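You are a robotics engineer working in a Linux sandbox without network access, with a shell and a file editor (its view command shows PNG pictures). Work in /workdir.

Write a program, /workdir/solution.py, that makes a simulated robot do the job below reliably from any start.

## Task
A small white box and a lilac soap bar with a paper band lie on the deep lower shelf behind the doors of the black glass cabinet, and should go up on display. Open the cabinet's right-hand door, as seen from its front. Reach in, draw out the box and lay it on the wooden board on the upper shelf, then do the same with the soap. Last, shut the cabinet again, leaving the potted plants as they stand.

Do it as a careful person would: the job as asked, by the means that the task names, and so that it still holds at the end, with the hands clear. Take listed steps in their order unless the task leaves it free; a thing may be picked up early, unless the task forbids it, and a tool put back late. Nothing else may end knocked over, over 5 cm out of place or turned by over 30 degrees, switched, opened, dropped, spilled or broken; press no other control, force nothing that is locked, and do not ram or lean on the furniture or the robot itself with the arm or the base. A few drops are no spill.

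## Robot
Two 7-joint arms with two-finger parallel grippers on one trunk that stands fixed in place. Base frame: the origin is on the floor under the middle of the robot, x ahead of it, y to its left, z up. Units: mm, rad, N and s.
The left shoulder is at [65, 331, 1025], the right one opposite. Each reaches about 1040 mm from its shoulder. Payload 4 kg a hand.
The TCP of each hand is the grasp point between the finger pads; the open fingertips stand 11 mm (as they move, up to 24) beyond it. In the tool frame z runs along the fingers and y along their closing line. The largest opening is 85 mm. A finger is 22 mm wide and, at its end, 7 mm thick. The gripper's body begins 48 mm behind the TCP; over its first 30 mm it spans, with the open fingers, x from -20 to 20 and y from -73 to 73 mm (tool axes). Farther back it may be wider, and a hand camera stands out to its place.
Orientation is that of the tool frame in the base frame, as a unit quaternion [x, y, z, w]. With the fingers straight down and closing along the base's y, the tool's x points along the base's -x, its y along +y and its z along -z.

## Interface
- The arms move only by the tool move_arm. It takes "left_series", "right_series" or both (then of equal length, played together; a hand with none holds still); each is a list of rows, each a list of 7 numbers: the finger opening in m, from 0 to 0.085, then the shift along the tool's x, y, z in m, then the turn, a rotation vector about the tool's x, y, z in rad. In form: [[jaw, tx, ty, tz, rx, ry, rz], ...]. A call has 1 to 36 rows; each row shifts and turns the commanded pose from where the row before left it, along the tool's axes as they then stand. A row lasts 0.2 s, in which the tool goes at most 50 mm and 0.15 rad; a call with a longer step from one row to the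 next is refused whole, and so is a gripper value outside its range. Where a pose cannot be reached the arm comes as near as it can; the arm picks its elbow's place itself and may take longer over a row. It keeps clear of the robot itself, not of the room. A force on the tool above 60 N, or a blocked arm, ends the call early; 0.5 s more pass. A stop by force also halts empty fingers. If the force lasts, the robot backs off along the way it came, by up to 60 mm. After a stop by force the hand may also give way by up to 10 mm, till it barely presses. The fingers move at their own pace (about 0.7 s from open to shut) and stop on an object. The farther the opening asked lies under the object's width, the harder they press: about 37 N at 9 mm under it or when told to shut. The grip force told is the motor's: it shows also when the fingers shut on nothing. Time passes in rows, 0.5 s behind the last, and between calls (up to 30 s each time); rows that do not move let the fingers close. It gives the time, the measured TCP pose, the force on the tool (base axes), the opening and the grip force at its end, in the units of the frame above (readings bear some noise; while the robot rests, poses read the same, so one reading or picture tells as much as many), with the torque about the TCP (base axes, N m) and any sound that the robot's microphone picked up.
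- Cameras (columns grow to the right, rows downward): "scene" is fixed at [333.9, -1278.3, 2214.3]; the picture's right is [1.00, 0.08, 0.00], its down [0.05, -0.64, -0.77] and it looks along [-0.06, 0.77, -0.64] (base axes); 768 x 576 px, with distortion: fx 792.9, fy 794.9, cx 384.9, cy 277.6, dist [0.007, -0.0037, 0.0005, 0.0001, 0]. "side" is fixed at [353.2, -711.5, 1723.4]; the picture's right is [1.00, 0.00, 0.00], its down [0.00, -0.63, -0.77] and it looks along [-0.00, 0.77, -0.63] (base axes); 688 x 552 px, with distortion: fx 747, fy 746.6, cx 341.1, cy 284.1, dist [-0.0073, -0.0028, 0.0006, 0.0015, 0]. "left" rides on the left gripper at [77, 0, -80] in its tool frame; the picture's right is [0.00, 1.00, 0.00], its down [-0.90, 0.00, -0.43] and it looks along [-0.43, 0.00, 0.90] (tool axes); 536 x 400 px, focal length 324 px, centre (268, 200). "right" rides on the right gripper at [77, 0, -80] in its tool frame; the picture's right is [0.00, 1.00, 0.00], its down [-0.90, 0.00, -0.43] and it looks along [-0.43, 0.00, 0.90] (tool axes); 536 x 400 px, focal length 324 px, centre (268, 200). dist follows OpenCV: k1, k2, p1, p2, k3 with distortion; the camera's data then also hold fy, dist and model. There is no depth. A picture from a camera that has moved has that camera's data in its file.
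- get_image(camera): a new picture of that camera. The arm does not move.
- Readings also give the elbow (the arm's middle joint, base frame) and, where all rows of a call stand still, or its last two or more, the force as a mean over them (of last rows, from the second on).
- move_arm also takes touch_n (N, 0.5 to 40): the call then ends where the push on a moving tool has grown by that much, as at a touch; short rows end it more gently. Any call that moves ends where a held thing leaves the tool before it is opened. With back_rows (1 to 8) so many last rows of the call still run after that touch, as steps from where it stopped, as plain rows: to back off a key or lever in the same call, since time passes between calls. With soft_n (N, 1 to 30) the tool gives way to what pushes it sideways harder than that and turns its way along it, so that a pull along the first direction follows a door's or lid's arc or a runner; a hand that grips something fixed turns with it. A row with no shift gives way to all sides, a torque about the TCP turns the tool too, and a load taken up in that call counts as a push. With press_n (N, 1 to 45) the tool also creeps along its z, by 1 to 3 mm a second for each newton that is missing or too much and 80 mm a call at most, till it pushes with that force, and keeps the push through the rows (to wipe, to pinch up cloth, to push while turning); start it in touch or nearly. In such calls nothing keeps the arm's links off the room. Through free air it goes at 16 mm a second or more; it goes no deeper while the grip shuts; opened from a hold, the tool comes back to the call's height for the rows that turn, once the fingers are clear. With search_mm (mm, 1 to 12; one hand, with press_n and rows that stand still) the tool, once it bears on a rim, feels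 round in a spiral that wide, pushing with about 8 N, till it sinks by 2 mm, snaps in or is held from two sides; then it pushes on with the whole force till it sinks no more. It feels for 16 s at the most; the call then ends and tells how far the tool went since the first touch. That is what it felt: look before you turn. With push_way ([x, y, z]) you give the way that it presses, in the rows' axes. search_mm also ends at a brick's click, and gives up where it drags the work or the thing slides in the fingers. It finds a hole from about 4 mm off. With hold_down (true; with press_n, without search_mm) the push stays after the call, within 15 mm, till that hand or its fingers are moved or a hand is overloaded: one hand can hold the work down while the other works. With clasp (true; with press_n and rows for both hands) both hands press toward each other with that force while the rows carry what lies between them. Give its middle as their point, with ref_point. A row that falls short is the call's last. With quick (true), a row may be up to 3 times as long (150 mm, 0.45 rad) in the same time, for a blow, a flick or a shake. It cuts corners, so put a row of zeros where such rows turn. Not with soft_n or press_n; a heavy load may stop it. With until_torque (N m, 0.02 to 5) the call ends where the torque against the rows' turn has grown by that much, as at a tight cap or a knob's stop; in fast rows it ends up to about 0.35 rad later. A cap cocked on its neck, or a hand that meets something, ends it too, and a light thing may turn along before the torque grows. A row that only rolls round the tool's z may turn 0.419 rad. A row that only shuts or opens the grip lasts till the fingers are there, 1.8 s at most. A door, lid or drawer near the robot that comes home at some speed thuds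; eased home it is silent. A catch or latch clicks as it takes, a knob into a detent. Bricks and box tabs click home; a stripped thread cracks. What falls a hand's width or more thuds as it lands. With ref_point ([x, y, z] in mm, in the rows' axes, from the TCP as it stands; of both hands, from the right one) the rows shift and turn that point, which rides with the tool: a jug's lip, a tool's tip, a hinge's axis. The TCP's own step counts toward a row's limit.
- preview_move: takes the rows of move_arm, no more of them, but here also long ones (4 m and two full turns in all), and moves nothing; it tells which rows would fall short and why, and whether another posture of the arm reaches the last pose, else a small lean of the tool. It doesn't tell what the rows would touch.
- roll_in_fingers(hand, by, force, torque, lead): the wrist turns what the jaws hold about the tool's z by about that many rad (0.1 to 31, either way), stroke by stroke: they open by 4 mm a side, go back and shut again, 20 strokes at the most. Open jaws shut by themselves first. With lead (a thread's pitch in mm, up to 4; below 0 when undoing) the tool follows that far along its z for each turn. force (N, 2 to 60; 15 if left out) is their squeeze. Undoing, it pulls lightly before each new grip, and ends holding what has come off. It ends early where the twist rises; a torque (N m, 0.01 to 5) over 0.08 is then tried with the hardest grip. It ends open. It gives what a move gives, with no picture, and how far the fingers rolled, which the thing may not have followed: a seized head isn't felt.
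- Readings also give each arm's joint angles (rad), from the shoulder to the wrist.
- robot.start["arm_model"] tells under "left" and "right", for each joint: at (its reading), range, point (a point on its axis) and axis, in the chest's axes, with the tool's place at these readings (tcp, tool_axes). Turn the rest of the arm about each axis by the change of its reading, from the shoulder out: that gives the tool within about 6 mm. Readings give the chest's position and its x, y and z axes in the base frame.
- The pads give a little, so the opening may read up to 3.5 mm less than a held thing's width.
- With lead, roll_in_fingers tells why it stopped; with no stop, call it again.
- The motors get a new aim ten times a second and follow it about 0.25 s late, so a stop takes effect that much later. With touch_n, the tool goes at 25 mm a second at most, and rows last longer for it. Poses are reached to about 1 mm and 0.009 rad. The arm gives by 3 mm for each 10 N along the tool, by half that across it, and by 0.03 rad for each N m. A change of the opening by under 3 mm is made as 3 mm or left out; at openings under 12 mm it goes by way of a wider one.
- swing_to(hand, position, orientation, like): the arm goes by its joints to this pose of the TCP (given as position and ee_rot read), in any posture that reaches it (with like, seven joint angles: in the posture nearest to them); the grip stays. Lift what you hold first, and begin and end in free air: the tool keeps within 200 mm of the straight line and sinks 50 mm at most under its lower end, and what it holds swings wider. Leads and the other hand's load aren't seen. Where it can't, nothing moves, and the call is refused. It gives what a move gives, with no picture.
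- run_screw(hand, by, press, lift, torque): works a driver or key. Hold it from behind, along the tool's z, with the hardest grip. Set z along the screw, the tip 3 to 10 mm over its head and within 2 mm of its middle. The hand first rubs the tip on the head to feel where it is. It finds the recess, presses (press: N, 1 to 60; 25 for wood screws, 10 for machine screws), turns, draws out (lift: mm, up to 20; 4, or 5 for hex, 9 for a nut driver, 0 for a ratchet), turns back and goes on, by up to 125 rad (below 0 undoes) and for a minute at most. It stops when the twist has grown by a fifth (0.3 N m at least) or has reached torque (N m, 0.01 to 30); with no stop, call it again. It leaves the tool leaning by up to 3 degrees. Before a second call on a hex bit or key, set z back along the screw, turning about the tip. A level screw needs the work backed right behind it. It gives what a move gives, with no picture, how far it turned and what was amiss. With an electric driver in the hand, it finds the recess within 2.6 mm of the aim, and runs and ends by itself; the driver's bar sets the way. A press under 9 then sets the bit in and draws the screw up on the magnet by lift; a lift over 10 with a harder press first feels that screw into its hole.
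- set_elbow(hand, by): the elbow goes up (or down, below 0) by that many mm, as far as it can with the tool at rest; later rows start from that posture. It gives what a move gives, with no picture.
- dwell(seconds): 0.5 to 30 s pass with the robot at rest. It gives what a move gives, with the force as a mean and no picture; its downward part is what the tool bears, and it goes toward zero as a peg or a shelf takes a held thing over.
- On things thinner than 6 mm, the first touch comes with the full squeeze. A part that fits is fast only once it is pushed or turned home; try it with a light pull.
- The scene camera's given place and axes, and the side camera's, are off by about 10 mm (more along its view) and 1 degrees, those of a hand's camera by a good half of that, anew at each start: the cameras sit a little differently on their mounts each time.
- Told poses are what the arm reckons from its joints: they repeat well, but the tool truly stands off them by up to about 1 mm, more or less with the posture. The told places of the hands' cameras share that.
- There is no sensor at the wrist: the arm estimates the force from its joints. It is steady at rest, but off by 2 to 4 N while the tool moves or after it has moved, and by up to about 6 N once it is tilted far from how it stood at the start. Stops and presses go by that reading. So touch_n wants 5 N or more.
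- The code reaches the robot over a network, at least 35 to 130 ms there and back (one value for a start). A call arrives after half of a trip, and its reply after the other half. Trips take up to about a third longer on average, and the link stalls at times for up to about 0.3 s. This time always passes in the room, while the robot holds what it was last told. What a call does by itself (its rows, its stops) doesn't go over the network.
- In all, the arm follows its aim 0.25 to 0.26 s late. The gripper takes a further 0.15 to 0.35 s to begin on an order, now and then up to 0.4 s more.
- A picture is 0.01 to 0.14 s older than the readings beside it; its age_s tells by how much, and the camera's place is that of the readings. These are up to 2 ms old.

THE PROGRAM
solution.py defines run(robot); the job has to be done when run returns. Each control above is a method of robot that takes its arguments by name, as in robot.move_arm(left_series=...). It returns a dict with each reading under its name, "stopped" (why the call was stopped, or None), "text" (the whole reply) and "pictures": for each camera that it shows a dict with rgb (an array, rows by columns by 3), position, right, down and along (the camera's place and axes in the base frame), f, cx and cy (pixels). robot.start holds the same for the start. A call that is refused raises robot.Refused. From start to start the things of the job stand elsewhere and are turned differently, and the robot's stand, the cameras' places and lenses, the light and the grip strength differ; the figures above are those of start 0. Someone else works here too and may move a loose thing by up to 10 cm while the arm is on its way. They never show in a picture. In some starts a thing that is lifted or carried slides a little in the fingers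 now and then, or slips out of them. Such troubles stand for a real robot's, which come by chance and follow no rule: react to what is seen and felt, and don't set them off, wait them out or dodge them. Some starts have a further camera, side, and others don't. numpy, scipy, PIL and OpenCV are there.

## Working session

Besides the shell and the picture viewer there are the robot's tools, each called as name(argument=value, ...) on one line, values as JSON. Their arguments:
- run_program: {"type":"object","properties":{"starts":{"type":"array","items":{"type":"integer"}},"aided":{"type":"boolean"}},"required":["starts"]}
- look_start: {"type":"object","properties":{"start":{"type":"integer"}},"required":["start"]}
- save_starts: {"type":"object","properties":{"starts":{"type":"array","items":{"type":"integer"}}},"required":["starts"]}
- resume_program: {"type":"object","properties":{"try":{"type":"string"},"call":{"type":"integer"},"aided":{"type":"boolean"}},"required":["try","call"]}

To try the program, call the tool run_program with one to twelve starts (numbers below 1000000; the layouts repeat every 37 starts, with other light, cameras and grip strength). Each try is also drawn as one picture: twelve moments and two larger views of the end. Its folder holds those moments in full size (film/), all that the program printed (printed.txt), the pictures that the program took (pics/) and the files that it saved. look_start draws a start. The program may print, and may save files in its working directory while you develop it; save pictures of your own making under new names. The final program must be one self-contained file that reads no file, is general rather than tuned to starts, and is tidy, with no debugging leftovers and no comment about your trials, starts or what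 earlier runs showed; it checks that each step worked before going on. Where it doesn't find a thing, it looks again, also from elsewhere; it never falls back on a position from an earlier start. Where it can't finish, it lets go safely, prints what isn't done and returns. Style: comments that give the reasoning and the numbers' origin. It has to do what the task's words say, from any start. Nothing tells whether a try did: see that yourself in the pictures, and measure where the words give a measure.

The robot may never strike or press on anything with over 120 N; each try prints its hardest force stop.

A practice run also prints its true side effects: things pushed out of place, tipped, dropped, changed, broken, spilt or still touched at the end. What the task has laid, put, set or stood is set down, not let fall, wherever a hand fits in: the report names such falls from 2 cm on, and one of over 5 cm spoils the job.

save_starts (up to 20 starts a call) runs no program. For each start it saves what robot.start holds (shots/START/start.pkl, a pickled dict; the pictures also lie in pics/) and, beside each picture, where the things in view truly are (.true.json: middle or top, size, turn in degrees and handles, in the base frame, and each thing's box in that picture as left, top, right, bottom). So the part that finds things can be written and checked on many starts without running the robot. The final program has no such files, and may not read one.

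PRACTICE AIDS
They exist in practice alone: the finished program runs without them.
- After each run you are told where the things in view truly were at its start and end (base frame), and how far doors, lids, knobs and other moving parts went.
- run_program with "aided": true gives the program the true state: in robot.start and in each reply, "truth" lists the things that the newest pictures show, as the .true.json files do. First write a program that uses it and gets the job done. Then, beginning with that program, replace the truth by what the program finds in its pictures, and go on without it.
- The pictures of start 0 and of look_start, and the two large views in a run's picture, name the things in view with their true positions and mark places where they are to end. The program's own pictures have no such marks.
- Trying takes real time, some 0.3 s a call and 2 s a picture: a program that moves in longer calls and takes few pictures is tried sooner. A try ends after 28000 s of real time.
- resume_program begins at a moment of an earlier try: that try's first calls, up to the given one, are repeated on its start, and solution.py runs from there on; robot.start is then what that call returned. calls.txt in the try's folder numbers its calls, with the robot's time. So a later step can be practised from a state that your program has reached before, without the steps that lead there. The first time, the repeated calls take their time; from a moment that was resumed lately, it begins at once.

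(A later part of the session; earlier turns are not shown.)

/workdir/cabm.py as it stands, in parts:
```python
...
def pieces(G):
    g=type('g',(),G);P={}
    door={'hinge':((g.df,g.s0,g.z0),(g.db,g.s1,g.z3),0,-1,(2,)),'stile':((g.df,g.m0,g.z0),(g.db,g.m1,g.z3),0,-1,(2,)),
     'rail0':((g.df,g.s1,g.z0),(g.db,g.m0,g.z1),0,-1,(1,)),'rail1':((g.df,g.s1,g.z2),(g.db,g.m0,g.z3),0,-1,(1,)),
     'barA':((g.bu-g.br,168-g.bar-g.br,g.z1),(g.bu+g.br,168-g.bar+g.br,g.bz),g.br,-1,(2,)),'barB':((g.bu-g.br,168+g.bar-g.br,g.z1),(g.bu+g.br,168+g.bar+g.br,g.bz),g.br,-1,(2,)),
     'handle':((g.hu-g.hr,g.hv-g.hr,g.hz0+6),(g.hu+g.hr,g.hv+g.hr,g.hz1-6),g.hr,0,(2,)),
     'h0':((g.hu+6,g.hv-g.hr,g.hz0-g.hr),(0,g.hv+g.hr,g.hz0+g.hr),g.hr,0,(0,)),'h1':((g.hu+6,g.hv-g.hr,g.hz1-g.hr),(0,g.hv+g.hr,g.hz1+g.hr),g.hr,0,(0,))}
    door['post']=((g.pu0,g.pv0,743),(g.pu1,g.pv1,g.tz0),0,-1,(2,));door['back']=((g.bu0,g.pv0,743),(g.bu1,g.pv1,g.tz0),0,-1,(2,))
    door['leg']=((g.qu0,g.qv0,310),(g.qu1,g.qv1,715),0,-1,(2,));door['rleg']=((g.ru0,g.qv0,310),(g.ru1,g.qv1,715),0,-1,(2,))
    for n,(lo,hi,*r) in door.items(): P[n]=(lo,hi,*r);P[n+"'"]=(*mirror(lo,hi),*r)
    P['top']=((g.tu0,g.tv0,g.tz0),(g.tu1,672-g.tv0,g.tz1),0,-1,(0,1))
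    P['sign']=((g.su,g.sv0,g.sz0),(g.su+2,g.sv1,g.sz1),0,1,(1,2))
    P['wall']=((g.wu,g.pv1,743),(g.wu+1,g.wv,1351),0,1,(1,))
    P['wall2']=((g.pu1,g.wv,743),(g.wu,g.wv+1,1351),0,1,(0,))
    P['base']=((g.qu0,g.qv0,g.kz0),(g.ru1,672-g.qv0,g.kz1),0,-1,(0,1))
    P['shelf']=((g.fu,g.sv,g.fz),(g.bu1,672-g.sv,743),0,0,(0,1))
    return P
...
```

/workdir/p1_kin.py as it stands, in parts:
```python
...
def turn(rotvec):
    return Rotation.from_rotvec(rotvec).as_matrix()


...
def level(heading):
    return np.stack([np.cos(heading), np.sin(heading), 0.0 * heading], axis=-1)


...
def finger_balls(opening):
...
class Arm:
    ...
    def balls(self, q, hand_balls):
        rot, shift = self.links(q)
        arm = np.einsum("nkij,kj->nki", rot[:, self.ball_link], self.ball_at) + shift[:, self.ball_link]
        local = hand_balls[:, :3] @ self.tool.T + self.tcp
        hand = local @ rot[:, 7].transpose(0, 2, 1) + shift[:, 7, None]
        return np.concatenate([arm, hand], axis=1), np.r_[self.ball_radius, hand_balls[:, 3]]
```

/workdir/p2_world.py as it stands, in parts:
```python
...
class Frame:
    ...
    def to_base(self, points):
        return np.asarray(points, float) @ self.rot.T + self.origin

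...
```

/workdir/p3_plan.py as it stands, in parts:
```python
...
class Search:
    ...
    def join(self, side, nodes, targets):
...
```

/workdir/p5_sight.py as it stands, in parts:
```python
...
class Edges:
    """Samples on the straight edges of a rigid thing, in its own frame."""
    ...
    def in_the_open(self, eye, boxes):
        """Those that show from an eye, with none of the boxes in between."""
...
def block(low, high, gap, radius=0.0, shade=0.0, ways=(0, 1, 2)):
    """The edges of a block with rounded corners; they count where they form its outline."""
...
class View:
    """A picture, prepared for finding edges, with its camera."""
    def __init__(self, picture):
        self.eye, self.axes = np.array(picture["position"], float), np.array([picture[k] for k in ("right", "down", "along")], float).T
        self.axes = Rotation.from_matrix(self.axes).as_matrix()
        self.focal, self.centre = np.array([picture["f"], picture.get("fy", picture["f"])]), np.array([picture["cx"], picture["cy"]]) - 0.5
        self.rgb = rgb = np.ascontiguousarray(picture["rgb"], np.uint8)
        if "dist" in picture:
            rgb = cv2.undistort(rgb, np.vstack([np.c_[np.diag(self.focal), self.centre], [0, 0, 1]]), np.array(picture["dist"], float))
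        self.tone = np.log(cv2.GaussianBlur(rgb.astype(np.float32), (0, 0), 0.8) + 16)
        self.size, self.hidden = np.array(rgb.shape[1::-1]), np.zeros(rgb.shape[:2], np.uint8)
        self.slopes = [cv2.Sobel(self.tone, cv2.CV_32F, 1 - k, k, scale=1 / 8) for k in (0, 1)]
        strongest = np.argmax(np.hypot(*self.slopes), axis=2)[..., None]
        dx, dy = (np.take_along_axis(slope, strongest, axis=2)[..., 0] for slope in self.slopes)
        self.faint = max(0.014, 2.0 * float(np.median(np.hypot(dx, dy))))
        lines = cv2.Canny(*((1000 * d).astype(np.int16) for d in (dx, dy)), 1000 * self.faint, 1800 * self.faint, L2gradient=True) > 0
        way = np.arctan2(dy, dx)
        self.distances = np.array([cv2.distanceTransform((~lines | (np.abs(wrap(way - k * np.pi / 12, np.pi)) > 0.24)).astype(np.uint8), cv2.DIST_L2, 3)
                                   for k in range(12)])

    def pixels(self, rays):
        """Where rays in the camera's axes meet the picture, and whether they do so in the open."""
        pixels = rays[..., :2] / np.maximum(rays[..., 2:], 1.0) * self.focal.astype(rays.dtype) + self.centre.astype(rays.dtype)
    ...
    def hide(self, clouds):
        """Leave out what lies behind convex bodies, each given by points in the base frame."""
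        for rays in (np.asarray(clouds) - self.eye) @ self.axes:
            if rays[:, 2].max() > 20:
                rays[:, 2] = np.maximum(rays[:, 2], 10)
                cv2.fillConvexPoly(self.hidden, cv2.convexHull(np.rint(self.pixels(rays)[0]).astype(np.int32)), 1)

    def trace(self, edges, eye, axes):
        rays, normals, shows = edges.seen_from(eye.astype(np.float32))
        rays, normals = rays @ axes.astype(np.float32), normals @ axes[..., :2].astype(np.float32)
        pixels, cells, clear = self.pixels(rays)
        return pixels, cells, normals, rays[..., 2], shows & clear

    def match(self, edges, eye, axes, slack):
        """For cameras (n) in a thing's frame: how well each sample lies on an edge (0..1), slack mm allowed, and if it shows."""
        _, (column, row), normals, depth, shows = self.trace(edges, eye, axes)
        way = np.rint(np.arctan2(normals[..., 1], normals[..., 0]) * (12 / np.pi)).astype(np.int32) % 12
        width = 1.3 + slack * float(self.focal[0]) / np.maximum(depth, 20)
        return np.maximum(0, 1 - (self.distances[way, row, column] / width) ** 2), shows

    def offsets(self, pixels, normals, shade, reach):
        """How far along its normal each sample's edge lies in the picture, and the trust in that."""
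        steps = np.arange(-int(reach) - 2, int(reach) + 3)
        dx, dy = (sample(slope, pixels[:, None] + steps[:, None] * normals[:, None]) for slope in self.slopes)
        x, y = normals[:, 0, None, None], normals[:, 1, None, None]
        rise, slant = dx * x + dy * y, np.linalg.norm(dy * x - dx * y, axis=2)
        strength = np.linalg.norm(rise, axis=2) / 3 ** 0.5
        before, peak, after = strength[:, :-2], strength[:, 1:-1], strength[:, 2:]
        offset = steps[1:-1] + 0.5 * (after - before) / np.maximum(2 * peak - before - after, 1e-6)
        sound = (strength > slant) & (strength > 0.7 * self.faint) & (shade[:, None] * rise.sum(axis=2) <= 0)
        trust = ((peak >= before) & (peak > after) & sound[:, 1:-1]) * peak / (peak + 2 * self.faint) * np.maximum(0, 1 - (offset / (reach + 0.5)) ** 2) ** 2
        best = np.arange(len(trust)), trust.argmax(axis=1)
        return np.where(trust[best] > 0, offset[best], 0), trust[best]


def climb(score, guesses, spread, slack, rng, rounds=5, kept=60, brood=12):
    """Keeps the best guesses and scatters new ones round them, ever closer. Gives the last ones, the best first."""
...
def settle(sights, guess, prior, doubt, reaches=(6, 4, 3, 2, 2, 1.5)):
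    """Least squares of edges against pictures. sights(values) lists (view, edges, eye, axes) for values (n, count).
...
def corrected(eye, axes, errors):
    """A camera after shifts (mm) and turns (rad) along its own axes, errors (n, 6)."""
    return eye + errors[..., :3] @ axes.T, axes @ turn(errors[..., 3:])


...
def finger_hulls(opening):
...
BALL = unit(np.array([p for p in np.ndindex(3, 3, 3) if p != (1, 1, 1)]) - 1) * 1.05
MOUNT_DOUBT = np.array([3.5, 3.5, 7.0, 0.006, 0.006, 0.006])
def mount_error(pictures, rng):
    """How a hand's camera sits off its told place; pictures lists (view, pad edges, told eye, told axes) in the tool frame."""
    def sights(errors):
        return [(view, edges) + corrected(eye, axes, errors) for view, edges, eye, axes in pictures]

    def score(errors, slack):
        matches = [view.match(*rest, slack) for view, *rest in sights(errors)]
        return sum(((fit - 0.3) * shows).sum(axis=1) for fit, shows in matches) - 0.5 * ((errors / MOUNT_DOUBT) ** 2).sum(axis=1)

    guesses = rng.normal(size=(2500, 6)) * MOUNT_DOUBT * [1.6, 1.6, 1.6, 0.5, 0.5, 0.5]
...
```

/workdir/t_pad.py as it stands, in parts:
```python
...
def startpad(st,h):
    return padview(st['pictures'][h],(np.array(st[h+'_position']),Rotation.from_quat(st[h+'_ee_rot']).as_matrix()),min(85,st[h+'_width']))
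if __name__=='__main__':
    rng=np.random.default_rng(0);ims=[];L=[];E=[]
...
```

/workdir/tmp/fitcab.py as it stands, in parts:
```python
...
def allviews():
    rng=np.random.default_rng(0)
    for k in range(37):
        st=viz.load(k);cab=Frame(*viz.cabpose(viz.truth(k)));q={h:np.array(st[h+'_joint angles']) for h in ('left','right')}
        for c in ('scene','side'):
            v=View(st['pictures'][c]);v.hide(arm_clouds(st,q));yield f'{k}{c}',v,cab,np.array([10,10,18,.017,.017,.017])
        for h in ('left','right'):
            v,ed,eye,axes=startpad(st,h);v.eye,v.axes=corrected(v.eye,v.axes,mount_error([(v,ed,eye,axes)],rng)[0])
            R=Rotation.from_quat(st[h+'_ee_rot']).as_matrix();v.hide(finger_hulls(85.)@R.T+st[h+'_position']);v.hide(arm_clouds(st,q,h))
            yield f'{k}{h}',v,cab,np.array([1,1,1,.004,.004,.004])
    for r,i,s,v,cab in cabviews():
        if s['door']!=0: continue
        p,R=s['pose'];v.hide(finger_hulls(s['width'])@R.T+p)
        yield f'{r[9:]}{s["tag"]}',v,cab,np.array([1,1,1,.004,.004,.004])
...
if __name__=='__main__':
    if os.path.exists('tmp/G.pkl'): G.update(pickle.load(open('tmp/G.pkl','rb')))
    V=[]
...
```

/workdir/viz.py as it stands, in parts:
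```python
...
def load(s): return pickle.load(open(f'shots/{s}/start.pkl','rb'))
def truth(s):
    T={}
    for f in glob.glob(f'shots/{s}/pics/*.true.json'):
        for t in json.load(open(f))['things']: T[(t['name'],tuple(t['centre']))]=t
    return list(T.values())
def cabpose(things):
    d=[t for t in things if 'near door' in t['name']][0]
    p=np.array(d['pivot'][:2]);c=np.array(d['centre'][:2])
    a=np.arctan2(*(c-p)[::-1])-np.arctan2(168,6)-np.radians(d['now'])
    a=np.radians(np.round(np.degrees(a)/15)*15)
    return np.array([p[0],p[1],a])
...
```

View /workdir/tmp/m.png

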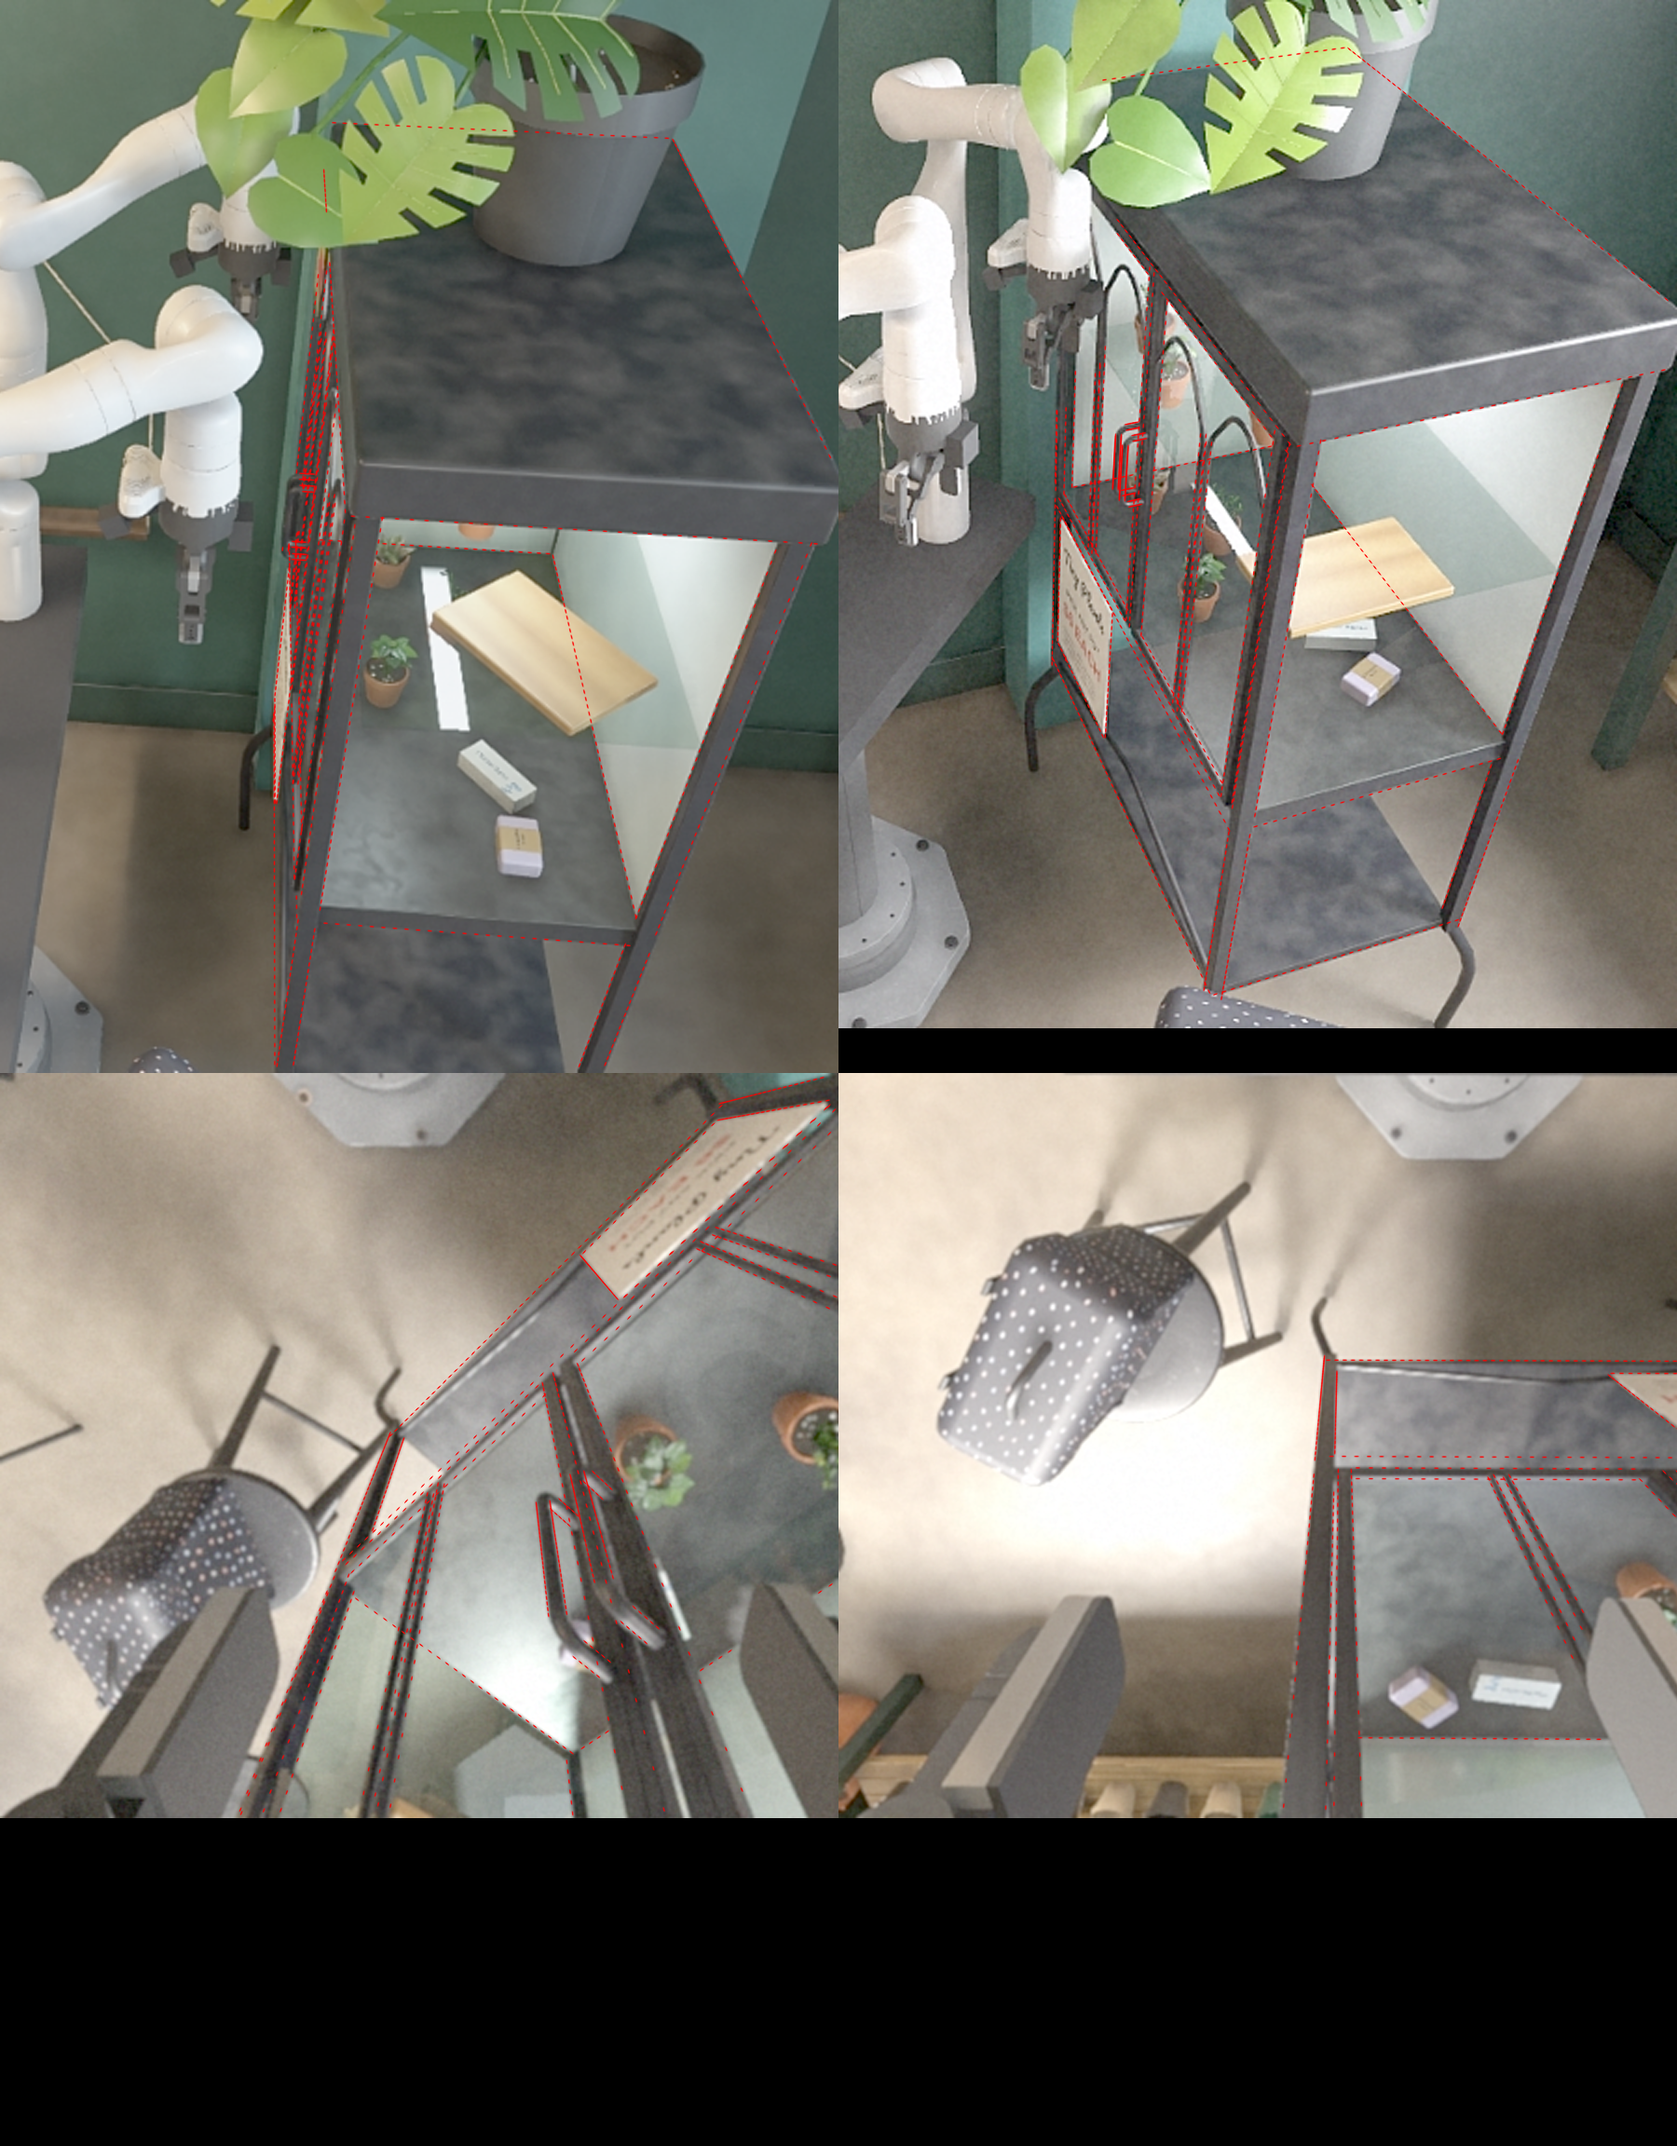

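```bash
cd /workdir; export OMP_NUM_THREADS=1; python - <<'E'
s=open('cabm.py').read()
a=s.index("    door['post']");b=s.index("    for n,(lo,hi,*r) in door")
s=s[:a]+"    door['post']=((g.pu0,g.pv0,g.kz0),(g.pu1,g.pv1,g.tz0),0,-1,(2,));door['back']=((g.bu0,g.pv0,g.kz0),(g.bu1,g.pv1,g.tz0),0,-1,(2,))\n"+s[b:]
s=s.replace("P['base']=((g.qu0,g.qv0,g.kz0),(g.ru1,672-g.qv0,g.kz1),0,-1,(0,1))","P['base']=((g.qu0,g.qv0,g.kz0),(g.ru1,672-g.qv0,g.kz1),0,-1,(0,1))")
open('cabm.py','w').write(s)
import pickle
G=pickle.load(open('tmp/G.pkl','rb'));G.update(kz1=348.,kz0=333.,m1=336.,fu=8.,sv=-22.,fz=722.,z0=746.,z1=759.,ru1=420.);pickle.dump(G,open('tmp/G.pkl','wb'))
E
time python tmp/fitcab.py > tmp/fit.txt; grep -v "|" tmp/fit.txt; grep -E "base|post|stile|hinge|shelf|rail|top|bar|wall" tmp/fit.txt
```

```text
11.6
8.8
5.3
3.0
2.1
df=0.9(0.1) db=9.6(0.1) s0=3.0(0.1) s1=17.0(0.1) m0=317.8(0.0) m1=332.1(0.0) z0=749.5(0.2) z1=750.5(0.1) z2=1328.2(0.2) z3=1344.6(0.2) bar=7.9(0.0) br=3.1(0.0) bu=2.7(0.1) bz=1224.6(4.0) hu=-30.0(0.1) hv=323.8(0.0) hz0=1003.3(0.1) hz1=1112.5(0.1) hr=3.7(0.0) pu0=9.0(0.1) pu1=30.4(0.1) pv0=-22.3(0.1) pv1=-1.5(0.1) bu0=406.7(0.2) bu1=428.4(0.3) tu0=-4.2(0.1) tu1=433.0(0.4) tv0=-29.5(0.2) tz0=1354.4(0.2) tz1=1418.7(0.2) su=4.9(0.1) sv0=418.7(0.1) sv1=652.9(0.2) sz0=418.6(0.3) sz1=708.3(0.2) wu=410.2(0.2) lu0=53.6(10.0) lu1=77.4(10.0) lv0=70.0(10.0) lz=1036.1(10.0) fu=19.9(0.2) fz=711.6(0.2) sv=-12.5(0.1) wv=678.2(0.1) gu=46.0(10.0) qu0=20.9(0.2) qu1=27.1(10.0) qv0=-9.4(0.2) qv1=-1.3(10.0) ru0=404.0(10.0) ru1=412.0(0.5) kz0=302.4(0.4) kz1=339.7(0.5)
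[-4.320e-01 -1.384e+00  7.512e+00 -1.000e-03  0.000e+00 -1.000e-03] [4.8610e+00 5.0110e+00 1.1478e+01 9.0000e-03 9.0000e-03 9.0000e-03]
df=0.9(0.1) db=9.6(0.1) s0=3.0(0.1) s1=17.0(0.1) m0=317.8(0.0) m1=332.1(0.0) z0=749.5(0.2) z1=750.5(0.1) z2=1328.2(0.2) z3=1344.6(0.2) bar=7.9(0.0) br=3.1(0.0) bu=2.7(0.1) bz=1224.6(4.0) hu=-30.0(0.1) hv=323.8(0.0) hz0=1003.3(0.1) hz1=1112.5(0.1) hr=3.7(0.0) pu0=9.0(0.1) pu1=30.4(0.1) pv0=-22.3(0.1) pv1=-1.5(0.1) bu0=406.7(0.2) bu1=428.4(0.3) tu0=-4.2(0.1) tu1=433.0(0.4) tv0=-29.5(0.2) tz0=1354.4(0.2) tz1=1418.7(0.2) su=4.9(0.1) sv0=418.7(0.1) sv1=652.9(0.2) sz0=418.6(0.3) sz1=708.3(0.2) wu=410.2(0.2) lu0=53.6(10.0) lu1=77.4(10.0) lv0=70.0(10.0) lz=1036.1(10.0) fu=19.9(0.2) fz=711.6(0.2) sv=-12.5(0.1) wv=678.2(0.1) gu=46.0(10.0) qu0=20.9(0.2) qu1=27.1(10.0) qv0=-9.4(0.2) qv1=-1.3(10.0) ru0=404.0(10.0) ru1=412.0(0.5) kz0=302.4(0.4) kz1=339.7(0.5)
barA'.0    |                     |  115 0.96  -0.3 0.7
barA'.1    | 1712 0.64   0.0 0.6 | 1036 0.93   0.1 0.6
barA'.2    | 1659 0.59   0.5 1.0 | 1049 0.92   0.2 1.1
barA'.3    |                     |  116 0.97   0.1 0.9
barA.0     |  154 0.97   0.2 0.4 |  712 0.95  -0.2 0.5
barA.1     | 2132 0.56   0.0 0.9 |  569 0.94  -0.2 0.4
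barA.2     | 2030 0.80  -0.1 0.8 |  581 0.96   0.0 0.5
barA.3     |  154 0.95  -0.0 0.5 |  747 0.95  -0.4 0.5
barB'.0    |                     |  174 0.97  -0.4 0.5
barB'.1    | 1749 0.37   0.2 0.9 | 1024 0.61   0.2 0.9
barB'.2    | 1656 0.81  -0.1 0.7 | 1015 0.93   0.2 0.6
barB'.3    |                     |  175 0.95   0.1 0.7
barB.0     |  154 0.94   0.2 0.5 |  694 0.94  -0.3 0.7
barB.1     | 2143 0.86   0.0 0.5 |  660 0.93  -0.1 0.3
barB.2     | 2040 0.76  -0.1 0.9 |  656 0.95   0.0 0.6
barB.3     |  155 0.92  -0.0 0.4 |  717 0.97  -0.2 0.6
base.0     |  585 0.76   0.2 0.5 |   51 0.73  -1.0 1.3
base.1     |   28 0.54  -0.3 0.2 |  821 0.59  -0.6 0.9
base.3     |  241 0.08  -0.1 1.1 |  142 0.10  -1.1 1.1
base.4     | 1985 0.87  -0.0 0.4 | 3053 0.94   0.1 0.4
base.7     |  687 0.23  -1.3 0.6 |   90 0.23  -0.4 1.4
hinge'.1   | 1614 0.74   0.3 0.7 |  856 0.69   0.3 0.6
hinge'.2   | 1545 0.36  -0.0 0.8 |  902 0.78   0.0 0.8
hinge.0    |  162 0.59  -0.6 0.5 | 1002 0.54  -0.9 1.0
hinge.1    | 2531 0.86  -0.1 0.6 |  257 0.91  -0.1 0.2
hinge.2    | 2292 0.91   0.0 0.6 |  227 0.93   0.0 0.5
hinge.3    |   94 0.93  -0.2 0.7 |  922 0.95  -0.1 0.7
post'.0    |                     |  110 0.86  -0.1 0.6
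post'.1    | 1617 0.76   0.1 0.3 | 2266 0.96   0.0 0.3
post'.2    | 1584 0.71   0.0 0.6 | 1045 0.93   0.2 0.4
post'.3    |   19 1.00  -0.1 0.1 |  122 0.98   0.6 1.3
post.0     |  285 0.62   0.1 0.2 | 2875 0.95  -0.1 0.5
post.1     | 3554 0.38   0.1 0.6 |  427 0.89   0.1 0.5
post.2     | 3560 0.79  -0.0 0.5 |  301 1.00  -0.1 0.5
post.3     |  159 0.96  -0.0 0.5 | 1880 0.98  -0.4 0.5
rail0'.0   | 1223 0.72  -0.0 0.8 | 1310 0.85  -0.3 0.9
rail0'.3   | 1017 0.67  -0.0 1.0 | 1285 0.90  -0.5 0.9
rail0.0    | 1321 0.43  -0.1 0.8 | 1301 0.85  -0.2 1.1
rail0.3    | 1197 0.65  -0.0 1.1 | 1296 0.92  -0.1 0.8
rail1'.0   |  781 0.89  -0.1 0.5 |                    
rail1'.3   |  191 0.98  -0.6 0.8 |                    
rail1.0    | 1253 0.89  -0.1 0.4 |                    
rail1.3    |  447 0.94  -0.1 0.6 |                    
shelf.0    | 1116 0.80  -0.0 0.5 |   59 1.00   0.2 0.8
shelf.1    |  104 0.62  -0.7 0.4 |  673 0.83  -0.1 0.5
shelf.4    | 1947 0.87   0.1 0.8 | 2718 0.97   0.1 0.9
stile'.0   |                     |  532 0.60  -0.2 0.8
stile'.1   | 2593 0.81  -0.1 0.6 | 1201 0.70   0.0 0.5
stile'.2   |  390 0.63  -0.3 0.6 |  845 0.67  -0.7 0.7
stile'.3   |   31 0.97   0.2 0.3 |  429 0.96  -0.2 0.5
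stile.0    |   39 0.74   0.1 0.4 |  634 0.79  -0.1 0.6
stile.1    | 2645 0.37   0.0 1.0 | 1088 0.43  -0.1 0.8
stile.2    | 2521 0.90   0.2 0.5 |  965 0.90   0.1 0.6
stile.3    |                     |  456 0.85  -0.5 0.7
top.0      | 1095 0.83   0.0 0.4 |                    
top.1      |  109 0.26  -0.9 0.6 |                    
top.3      |  791 0.24  -0.1 0.6 |                    
top.4      | 2546 0.65   0.1 1.0 |                    
top.6      |  298 0.48   0.2 0.5 |                    
top.7      | 1074 0.47   0.0 0.4 |                    
wall.0     | 2355 0.73   0.0 0.3 | 2245 0.88  -0.1 0.3
wall2.0    | 1388 0.59  -0.1 0.4 |  958 0.76   0.0 0.5
real	1m50.875s
user	1m49.076s
sys	0m2.244s
```

```bash
cd /workdir; export OMP_NUM_THREADS=1; python - <<'E'
s=open('p5_sight.py').read()
a=s.index("    def match(self");b=s.index("    def offsets(self")
s=s[:a]+'''    def evidence(self, edges, eye, axes, slack):
        """For cameras (n) in a thing's frame: the log odds that its edges are there, slack mm allowed, rather than clutter."""
        _, (column, row), normals, depth, shows = self.trace(edges, eye, axes)
        way = np.rint(np.arctan2(normals[..., 1], normals[..., 0]) * (12 / np.pi)).astype(np.int32) % 12
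        width = 1.3 + slack * float(self.focal[0]) / np.maximum(depth, 20)
        fit = np.maximum(0, 1 - (self.distances[way, row, column] / width) ** 2)
        return (np.log(0.35 + 0.65 * fit / self.chance[way, np.minimum(width, 59).astype(np.int32)]) * shows).sum(axis=-1)

'''+s[b:]
s=s.replace('''                                   for k in range(12)])
''','''                                   for k in range(12)])
        some = np.minimum(self.distances[:, ::9, ::9], 99).reshape(12, 1, -1)
        self.chance = 0.05 + np.maximum(0, 1 - (some / np.arange(0.5, 60, dtype=np.float32)[:, None]) ** 2).mean(axis=2)
''')
s=s.replace('''        matches = [view.match(*rest, slack) for view, *rest in sights(errors)]
        return sum(((fit - 0.3) * shows).sum(axis=1) for fit, shows in matches) - 0.5 * ((errors / MOUNT_DOUBT) ** 2).sum(axis=1)
''','''        return sum(view.evidence(*rest, slack) for view, *rest in sights(errors)) - ((errors / MOUNT_DOUBT) ** 2).sum(axis=1)
''')
s+='''

# low corner, high corner, rounding, shade, the ways that the edges run
LEAF = [((1, 3, 750), (10, 17, 1344), 0, -1, [2]), ((1, 318, 750), (10, 333, 1344), 0, -1, [2]),
        ((1, 17, 749), (10, 318, 751), 0, -1, [1]), ((1, 17, 1328), (10, 318, 1344), 0, -1, [1]),
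        ((-0.4, 157, 751), (5.8, 163.2, 1225), 3, -1, [2]), ((-0.4, 172.8, 751), (5.8, 179, 1225), 3, -1, [2]),
        ((-33.7, 320.2, 1012), (-26.3, 327.6, 1104), 3.6, 0, [2]),
        ((-24, 320.2, 999.5), (0, 327.6, 1007), 3.6, 0, [0]), ((-24, 320.2, 1109), (0, 327.6, 1116.5), 3.6, 0, [0])]
POSTS = [((9, -22.3, 335), (30.4, -1.5, 1354), 0, -1, [2]), ((407, -22.3, 335), (428.4, -1.5, 1354), 0, -1, [2])]
CARCASS = POSTS + [((a, 672 - e, c), (d, 672 - b, f), *rest) for (a, b, c), (d, e, f), *rest in POSTS + LEAF] + [
    ((-4, -29.5, 1354), (433, 701.5, 1419), 0, -1, [0, 1]), ((20, -12.5, 712), (428, 684.5, 743), 0, 0, [0, 1]),
    ((21, -9.5, 302), (412, 681.5, 340), 0, -1, [0, 1]), ((5, 419, 419), (7, 653, 708), 0, 1, [1, 2]),
    ((410, -1.5, 743), (420, 678, 1354), 0, 1, [1]), ((30, 678, 743), (410, 688, 1354), 0, 1, [0])]
OPAQUE = np.array([piece[:2] for piece in CARCASS + LEAF if not piece[2]], float)


def edges_of(pieces, gap):
    return Edges(*[part for low, high, *rest in pieces for part in block(low, high, gap / 3 if low[0] < -20 else gap, *rest)])


def cameras_in(view, poses, errors=None):
    """A view's camera, with its errors, in frames that stand at poses (n, [x, y, yaw])."""
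    eye, axes = (view.eye, view.axes) if errors is None else corrected(view.eye, view.axes, errors)
    back = turn(poses[:, 2:3] * [0, 0, -1])
    return np.einsum("nij,nj->ni", back, eye - poses[:, :3] * [1, 1, 0]), back @ axes
'''
open('p5_sight.py','w').write(s)
E
cat > t_cab.py <<'E'
import sys,viz,data,time,pickle
from t_pad import *
def arm_clouds(st,q,skip=None):
    out=[]
    for h in ('left','right'):
        a=Arm(st,h);at,r=a.balls(q[h],np.array(HAND_BALLS+finger_balls(85.),float));at=at[0]
        if h!=skip: out.append(at[:,None]+BALL*(r[:,None,None]+8))
    return np.concatenate(out)
def startviews(k):
    st=viz.load(k);q={h:np.array(st[h+'_joint angles']) for h in ('left','right')};V={};rng=np.random.default_rng(0)
    for c in ('scene','side'):
        v=V[c]=View(st['pictures'][c]);v.hide(arm_clouds(st,q))
    for h in ('left','right'):
        v,ed,eye,axes=startpad(st,h);e,_,t=mount_error([(v,ed,eye,axes)],rng);v.eye,v.axes=corrected(v.eye,v.axes,e);v.pad=t[0,0]/t[0,1]
        R=Rotation.from_quat(st[h+'_ee_rot']).as_matrix();v.hide(finger_hulls(85.)@R.T+st[h+'_position']);v.hide(arm_clouds(st,q,h));V[h]=v
    return V,viz.cabpose(viz.truth(k))
def pivot(g):  # handle place -> pivot
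    return np.c_[g[:,:2]-(HANDLE[0]*level(g[:,2])+HANDLE[1]*level(g[:,2]+np.pi/2))[:,:2],g[:,2]]
if __name__=='__main__':
    np.set_printoptions(suppress=True,linewidth=200)
    coarse,fine=edges_of(CARCASS+LEAF,90),edges_of(CARCASS+LEAF,25);print(len(coarse.point),len(fine.point))
    for k in map(int,sys.argv[1:]):
        V,T=startviews(k);rng=np.random.default_rng(0);t=time.time()
        grid=np.stack(np.meshgrid(np.arange(250,851,30),np.arange(-500,701,30),np.radians(np.arange(-70,71,5))),-1).reshape(-1,3)
        S={c:np.concatenate([v.evidence(coarse,*cameras_in(v,pivot(grid[i:i+500])),25 if c in('left','right') else 35) for i in range(0,len(grid),500)]) for c,v in V.items()}
        S['all']=sum(S.values());S['noside']=S['all']-S['side']
        H=Frame(*T).to_base(HANDLE);d=np.c_[grid[:,:2]-H[:2],np.degrees(grid[:,2]-T[2])];near=(np.hypot(d[:,0],d[:,1])<60)&(abs(d[:,2])<8)
        print(k,' '.join(f'{c}:{s[near].max():.0f}/{s[~near].max():.0f}' for c,s in S.items()),d[S['all'].argmax()].round(),round(time.time()-t,1),round(V['left'].pad,2),round(V['right'].pad,2),flush=True)
E
python t_cab.py 0 1 2 5 6 7 9 10 24 34
```

```text
744 2500
0 scene:104/106 side:91/90 left:109/79 right:77/60 all:361/210 noside:284/149 [-13.   2.   0.] 9.1 0.95 0.85
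1 scene:112/97 side:163/154 left:102/70 right:50/70 all:395/284 noside:256/171 [-14.   5.   0.] 9.1 0.9 0.93
2 scene:109/110 side:46/75 left:98/67 right:74/56 all:302/157 noside:258/139 [-3.  2.  0.] 8.7 0.91 0.94
5 scene:109/85 side:71/77 left:117/81 right:93/54 all:357/207 noside:296/178 [-3. -8.  0.] 9.0 0.97 0.94
6 scene:77/93 side:118/79 left:67/80 right:85/62 all:324/179 noside:225/140 [  7. -18.   0.] 8.9 0.99 0.91
7 scene:60/50 side:176/144 left:97/70 right:58/61 all:379/228 noside:203/114 [-14.   7.   0.] 9.1 0.94 0.92
9 scene:90/99 side:145/142 left:9/18 right:40/60 all:272/239 noside:135/121 [21.  2.  0.] 8.9 0.92 0.92
10 scene:79/73 side:132/116 left:114/57 right:103/74 all:404/201 noside:272/118 [ 7. 12.  0.] 8.9 0.91 0.95
24 scene:74/67 side:168/164 left:46/58 right:48/70 all:289/196 noside:150/105 [-14.  -4.   0.] 8.5 0.88 0.94
34 scene:92/99 side:99/90 left:116/66 right:79/64 all:366/191 noside:267/134 [-3. 12.  0.] 8.2 0.95 0.94
```

```bash
cd /workdir; export OMP_NUM_THREADS=1; python - <<'E'
s=open('p5_sight.py').read()
a=s.index("def cameras_in(")
s=s[:a]+'''def cameras_in(view, places, errors=None):
    """A view's camera, with its errors, in the frames of cabinets whose handles stand at places (n, [x, y, yaw])."""
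    eye, axes = (view.eye, view.axes) if errors is None else corrected(view.eye, view.axes, errors)
    back = turn(places[:, 2:3] * [0, 0, -1])
    return np.einsum("nij,nj->ni", back, eye - places[:, :3] * [1, 1, 0]) + HANDLE * [1, 1, 0], back @ axes


def find_cabinet(views, rng, place=None):
    """Fits the shut cabinet to views, near a place or anywhere before the robot.

    Gives the place, its standard errors, and for each view the edge samples that were found and that should show."""
    if place is None:
        edges = edges_of(CARCASS + LEAF, 90)
        grid = np.stack(np.meshgrid(np.arange(250, 851, 30), np.arange(-500, 701, 30), np.arange(-1.2, 1.21, 0.08)), axis=-1).reshape(-1, 3)
        place = climb(lambda places, slack: sum(view.evidence(edges, *cameras_in(view, places), slack + view.doubt[2]) for view in views),
                      grid, [15, 15, 0.04], 24, rng, 3)[0]
    edges = edges_of(CARCASS + LEAF, 25)
    shown = [edges.in_the_open(cameras_in(view, place[None])[0][0], OPAQUE) for view in views]
    place = climb(lambda places, slack: sum(view.evidence(edges, *cameras_in(view, places), slack + view.doubt[2]) for view, edges in zip(views, shown)),
                  place + rng.normal(size=(400, 3)) * [10, 10, 0.02], [5, 5, 0.01], 8, rng, 4, 20, 8)[0]
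    errors = []
    for view, edges in zip(views, shown):
        def score(errors, slack):
            return view.evidence(edges, *cameras_in(view, np.tile(place, (len(errors), 1)), errors), slack) - ((errors / view.doubt) ** 2).sum(axis=1)

        errors.append(climb(score, rng.normal(size=(600, 6)) * view.doubt * 1.3, view.doubt * 0.4, view.doubt[2], rng, 5, 20, 8)[0])

    def sights(values):
        return [(view, shown[k]) + cameras_in(view, values[:, :3], values[:, 3 + 6 * k:9 + 6 * k]) for k, view in enumerate(views)]

    values, doubt, tally = settle(sights, np.r_[place, np.ravel(errors)], np.r_[place, 0 * np.ravel(errors)],
                                  np.r_[40, 40, 0.1, np.ravel([view.doubt for view in views])], (4, 3, 2, 2))
    return values[:3], doubt[:3], tally
'''
open('p5_sight.py','w').write(s)
s=open('t_cab.py').read()
a=s.index("def pivot(")
s=s[:a]+'''if __name__=='__main__':
    np.set_printoptions(suppress=True,linewidth=200)
    use=sys.argv[1].split(',')
    for k in list(map(int,sys.argv[2:])) or range(37):
        V,T=startviews(k);rng=np.random.default_rng(0);t=time.time()
        for c,v in V.items(): v.doubt=np.array([7,7,14,.01,.01,.01]) if c[0]=='s' else np.array([1,1,1,.004,.004,.004])
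        p,sd,tally=find_cabinet([V[c] for c in use],rng);H=Frame(*T).to_base(HANDLE)
        print(k,np.r_[p[:2]-H[:2],np.degrees(p[2]-T[2])].round(1),np.r_[sd[:2],np.degrees(sd[2])].round(1),' '.join(f'{a}/{b}={a/max(b,1):.2f}' for a,b in tally),round(time.time()-t,1),flush=True)
'''
open('t_cab.py','w').write(s)
E
(python t_cab.py scene,side,left,right > tmp/c1.txt &) ; python t_cab.py scene,left,right > tmp/c2.txt; sleep 60; cat tmp/c1.txt; cut -d' ' -f1-14 tmp/c2.txt
```

```text
0 [0.8 0.1 0. ] [0.8 0.8 0.1] 519/727=0.71 397/624=0.64 382/465=0.82 260/283=0.92 11.9
1 [ 0.1 -1.6 -0. ] [1.  0.9 0.1] 547/786=0.70 551/752=0.73 432/468=0.92 207/237=0.87 12.2
2 [-0.5 -0.8  0.1] [0.9 0.9 0.1] 563/804=0.70 309/410=0.75 451/517=0.87 290/326=0.89 12.7
3 [ 1.1 -0.9 -0.2] [0.8 0.8 0.1] 127/200=0.64 441/490=0.90 464/568=0.82 289/334=0.87 12.3
4 [-0.4 -1.3  0.2] [0.9 0.8 0.1] 294/460=0.64 323/384=0.84 464/519=0.89 245/296=0.83 12.8
5 [ 0.5 -0.1 -0. ] [0.8 0.9 0.1] 460/553=0.83 325/450=0.72 352/408=0.86 307/343=0.90 12.6
6 [ 1.4  0.1 -0. ] [0.8 0.8 0.1] 436/549=0.79 498/614=0.81 244/291=0.84 304/370=0.82 12.6
7 [ 0.2 -0.9  0.1] [0.9 0.9 0.1] 491/622=0.79 603/840=0.72 443/508=0.87 232/263=0.88 12.6
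8 [-0.3 -0.8  0. ] [0.9 0.8 0.1] 470/637=0.74 578/910=0.64 412/473=0.87 304/330=0.92 12.8
9 [ 7.8  3.5 -0.5] [1.3 1.5 0.1] 430/682=0.63 483/805=0.60 15/44=0.34 139/157=0.89 12.7
10 [-0.6 -0.8  0. ] [0.8 0.9 0.1] 489/576=0.85 596/816=0.73 453/496=0.91 355/400=0.89 13.0
11 [0.2 0.4 0. ] [0.8 0.9 0.1] 488/596=0.82 348/526=0.66 352/424=0.83 271/301=0.90 13.0
12 [ 0.3 -1.2 -0.1] [0.9 0.9 0.1] 340/578=0.59 406/553=0.73 434/490=0.89 287/312=0.92 12.8
13 [-0.1  0.2  0.1] [0.8 0.8 0.1] 388/584=0.66 460/706=0.65 480/532=0.90 293/313=0.94 12.9
14 [15.3  5.9 -0.2] [2.  1.8 0.2] 452/559=0.81 449/567=0.79 10/25=0.40 83/198=0.42 12.5
15 [-0.7 -1.4 -0.2] [0.9 1.  0.1] 451/538=0.84 524/777=0.67 422/465=0.91 333/373=0.89 12.8
16 [ 0.4 -0.2  0.2] [0.9 0.9 0.1] 408/623=0.65 541/728=0.74 378/496=0.76 193/217=0.89 13.1
17 [-0.1 -0.8 -0. ] [0.8 0.9 0.1] 453/713=0.64 616/909=0.68 432/474=0.91 340/399=0.85 13.2
18 [ 0.1 -1.2 -0. ] [0.8 0.8 0.1] 153/197=0.78 454/535=0.85 399/491=0.81 255/304=0.84 12.9
19 [ 0.2 -0.9  0.1] [1.2 1.3 0.2] 325/565=0.58 410/499=0.82 21/47=0.45 137/151=0.91 12.8
20 [ 0.5 -1.6  0.1] [1.  1.1 0.1] 389/628=0.62 580/868=0.67 19/47=0.40 194/215=0.90 12.5
21 [0.8 0.2 0. ] [0.8 0.8 0.1] 483/687=0.70 603/909=0.66 290/328=0.88 324/378=0.86 12.2
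22 [ 0.5 -1.3 -0. ] [0.9 0.9 0.1] 518/658=0.79 518/738=0.70 464/538=0.86 217/246=0.88 12.3
23 [ 0.3 -0.3  0.1] [0.9 0.9 0.1] 488/752=0.65 604/867=0.70 492/543=0.91 161/195=0.83 12.3
24 [ 0.4 -0.5 -0. ] [0.9 0.8 0.1] 526/641=0.82 523/818=0.64 327/382=0.86 199/229=0.87 12.0
25 [ 0.4 -1.3 -0.1] [0.9 0.9 0.1] 396/617=0.64 525/649=0.81 346/391=0.88 198/230=0.86 12.1
26 [ 0.1 -1.5  0.3] [1.  1.2 0.1] 374/493=0.76 574/839=0.68 49/76=0.64 174/203=0.86 12.2
27 [ 0.8 -0.6 -0.2] [0.8 0.8 0.1] 314/561=0.56 347/426=0.81 397/495=0.80 233/255=0.91 12.2
28 [ 1.1 -0.9  0.1] [1.  1.3 0.1] 326/483=0.67 504/718=0.70 58/79=0.73 135/155=0.87 12.0
29 [-0.6 -3.   0.2] [1.5 1.3 0.1] 547/710=0.77 586/813=0.72 7/22=0.32 157/172=0.91 12.2
30 [-1.6 -3.9  0.3] [1.4 1.3 0.1] 381/446=0.85 429/614=0.70 8/23=0.35 156/175=0.89 12.0
31 [-0.6 -0.6 -0.1] [0.9 1.  0.1] 451/595=0.76 114/202=0.56 458/499=0.92 308/335=0.92 12.0
0 [0.8 0.  0. ] [0.8 0.8 0.1] 517/728=0.71 384/467=0.82 260/282=0.92 8.9
1 [ 0.2 -1.8 -0.1] [1.  1.  0.1] 546/785=0.70 431/468=0.92 207/237=0.87 9.2
2 [-0.4 -0.9  0.1] [1.  0.9 0.1] 552/803=0.69 446/517=0.86 289/325=0.89 9.2
3 [ 1.1 -0.9 -0.2] [0.8 0.8 0.1] 127/196=0.65 465/567=0.82 288/334=0.86 9.4
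4 [-0.4 -1.3  0.2] [0.9 0.8 0.1] 293/460=0.64 463/519=0.89 245/296=0.83 9.0
5 [ 0.5 -0.2 -0.1] [0.8 0.9 0.1] 459/553=0.83 352/408=0.86 306/342=0.89 9.6
6 [ 1.3  0.  -0.1] [0.8 0.8 0.1] 436/549=0.79 243/291=0.84 306/370=0.83 9.5
7 [ 0.3 -0.9  0.1] [0.9 0.9 0.1] 492/626=0.79 441/509=0.87 208/237=0.88 9.3
8 [-0.2 -0.9 -0. ] [0.9 0.9 0.1] 475/639=0.74 412/472=0.87 301/326=0.92 9.4
9 [ 0.8 -2.3  0.1] [1.3 1.4 0.2] 426/681=0.63 21/46=0.46 140/156=0.90 9.3
10 [-0.6 -0.9  0. ] [0.8 1.  0.1] 488/576=0.85 453/496=0.91 356/401=0.89 9.2
11 [ 0.1  0.4 -0. ] [0.8 0.9 0.1] 489/596=0.82 352/424=0.83 279/312=0.89 9.4
12 [ 0.1 -1.  -0. ] [0.9 0.9 0.1] 341/579=0.59 420/474=0.89 288/312=0.92 9.4
13 [-0.1  0.3  0.1] [0.8 0.9 0.1] 385/583=0.66 480/532=0.90 293/313=0.94 9.4
14 [-0.7 -3.4  0.2] [1.4 1.3 0.2] 449/559=0.80 9/25=0.36 170/187=0.91 9.8
15 [-0.8 -1.3 -0.1] [0.9 1.  0.1] 452/538=0.84 422/465=0.91 332/372=0.89 10.0
16 [ 0.4 -0.2  0.2] [0.9 0.9 0.1] 406/634=0.64 381/492=0.77 193/217=0.89 9.7
17 [-0.  -0.9 -0. ] [0.8 0.9 0.1] 443/693=0.64 398/439=0.91 340/401=0.85 9.5
18 [ 0.2 -1.2 -0. ] [0.8 0.8 0.1] 152/192=0.79 399/491=0.81 255/304=0.84 9.3
19 [ 0.1 -0.9  0.1] [1.3 1.3 0.2] 310/529=0.59 21/47=0.45 137/151=0.91 9.3
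20 [ 0.4 -1.7  0.1] [0.9 1.1 0.1] 390/628=0.62 20/47=0.43 195/215=0.91 9.5
21 [0.8 0.3 0.1] [0.8 0.9 0.1] 485/687=0.71 290/328=0.88 325/380=0.86 9.6
22 [ 0.5 -1.4 -0. ] [0.9 0.9 0.1] 516/658=0.78 461/537=0.86 217/246=0.88 9.7
23 [ 0.2 -0.1  0.1] [0.9 1.  0.1] 490/749=0.65 497/547=0.91 160/196=0.82 9.6
24 [ 0.6 -0.7 -0.1] [0.9 0.9 0.1] 525/641=0.82 327/381=0.86 199/229=0.87 9.8
25 [ 0.5 -1.3 -0.1] [0.9 0.9 0.1] 397/617=0.64 346/391=0.88 198/230=0.86 9.7
26 [-0.1 -1.6  0.4] [1.  1.2 0.2] 377/492=0.77 46/75=0.61 178/203=0.88 9.6
27 [ 0.8 -0.6 -0.1] [0.8 0.8 0.1] 313/562=0.56 395/506=0.78 210/231=0.91 9.3
28 [ 1.  -1.1  0.1] [1.  1.3 0.2] 329/484=0.68 59/79=0.75 160/181=0.88
29 [ 1.1 -3.4 -0.1] [1.6 1.4 0.2] 547/711=0.77 1/22=0.05 158/172=0.92 9.0
30 [-1.6 -3.9  0.3] [1.4 1.3 0.2] 382/447=0.85 9/24=0.38 156/175=0.89 8.8
31 [-0.7 -0.1  0. ] [0.9 1.  0.1] 452/595=0.76 447/489=0.91 307/334=0.92 8.9
32 [ 0.3 -0.8  0. ] [0.9 0.8 0.1] 577/926=0.62 467/529=0.88 212/233=0.91 8.8
33 [-0.  -2.6  0.1] [1.4 1.4 0.2] 452/669=0.68 8/23=0.35 163/178=0.92 8.9
34 [ 0.3 -1.   0. ] [0.8 0.9 0.1] 487/711=0.68 471/529=0.89 265/289=0.92
35 [-0.7 -0.1  0.2] [0.9 0.9 0.1] 584/922=0.63 460/502=0.92 263/289=0.91 8.6
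36 [ 1.5 -0.2 -0.2] [0.8 0.8 0.1] 444/628=0.71 279/350=0.80 273/319=0.86 9.4
```

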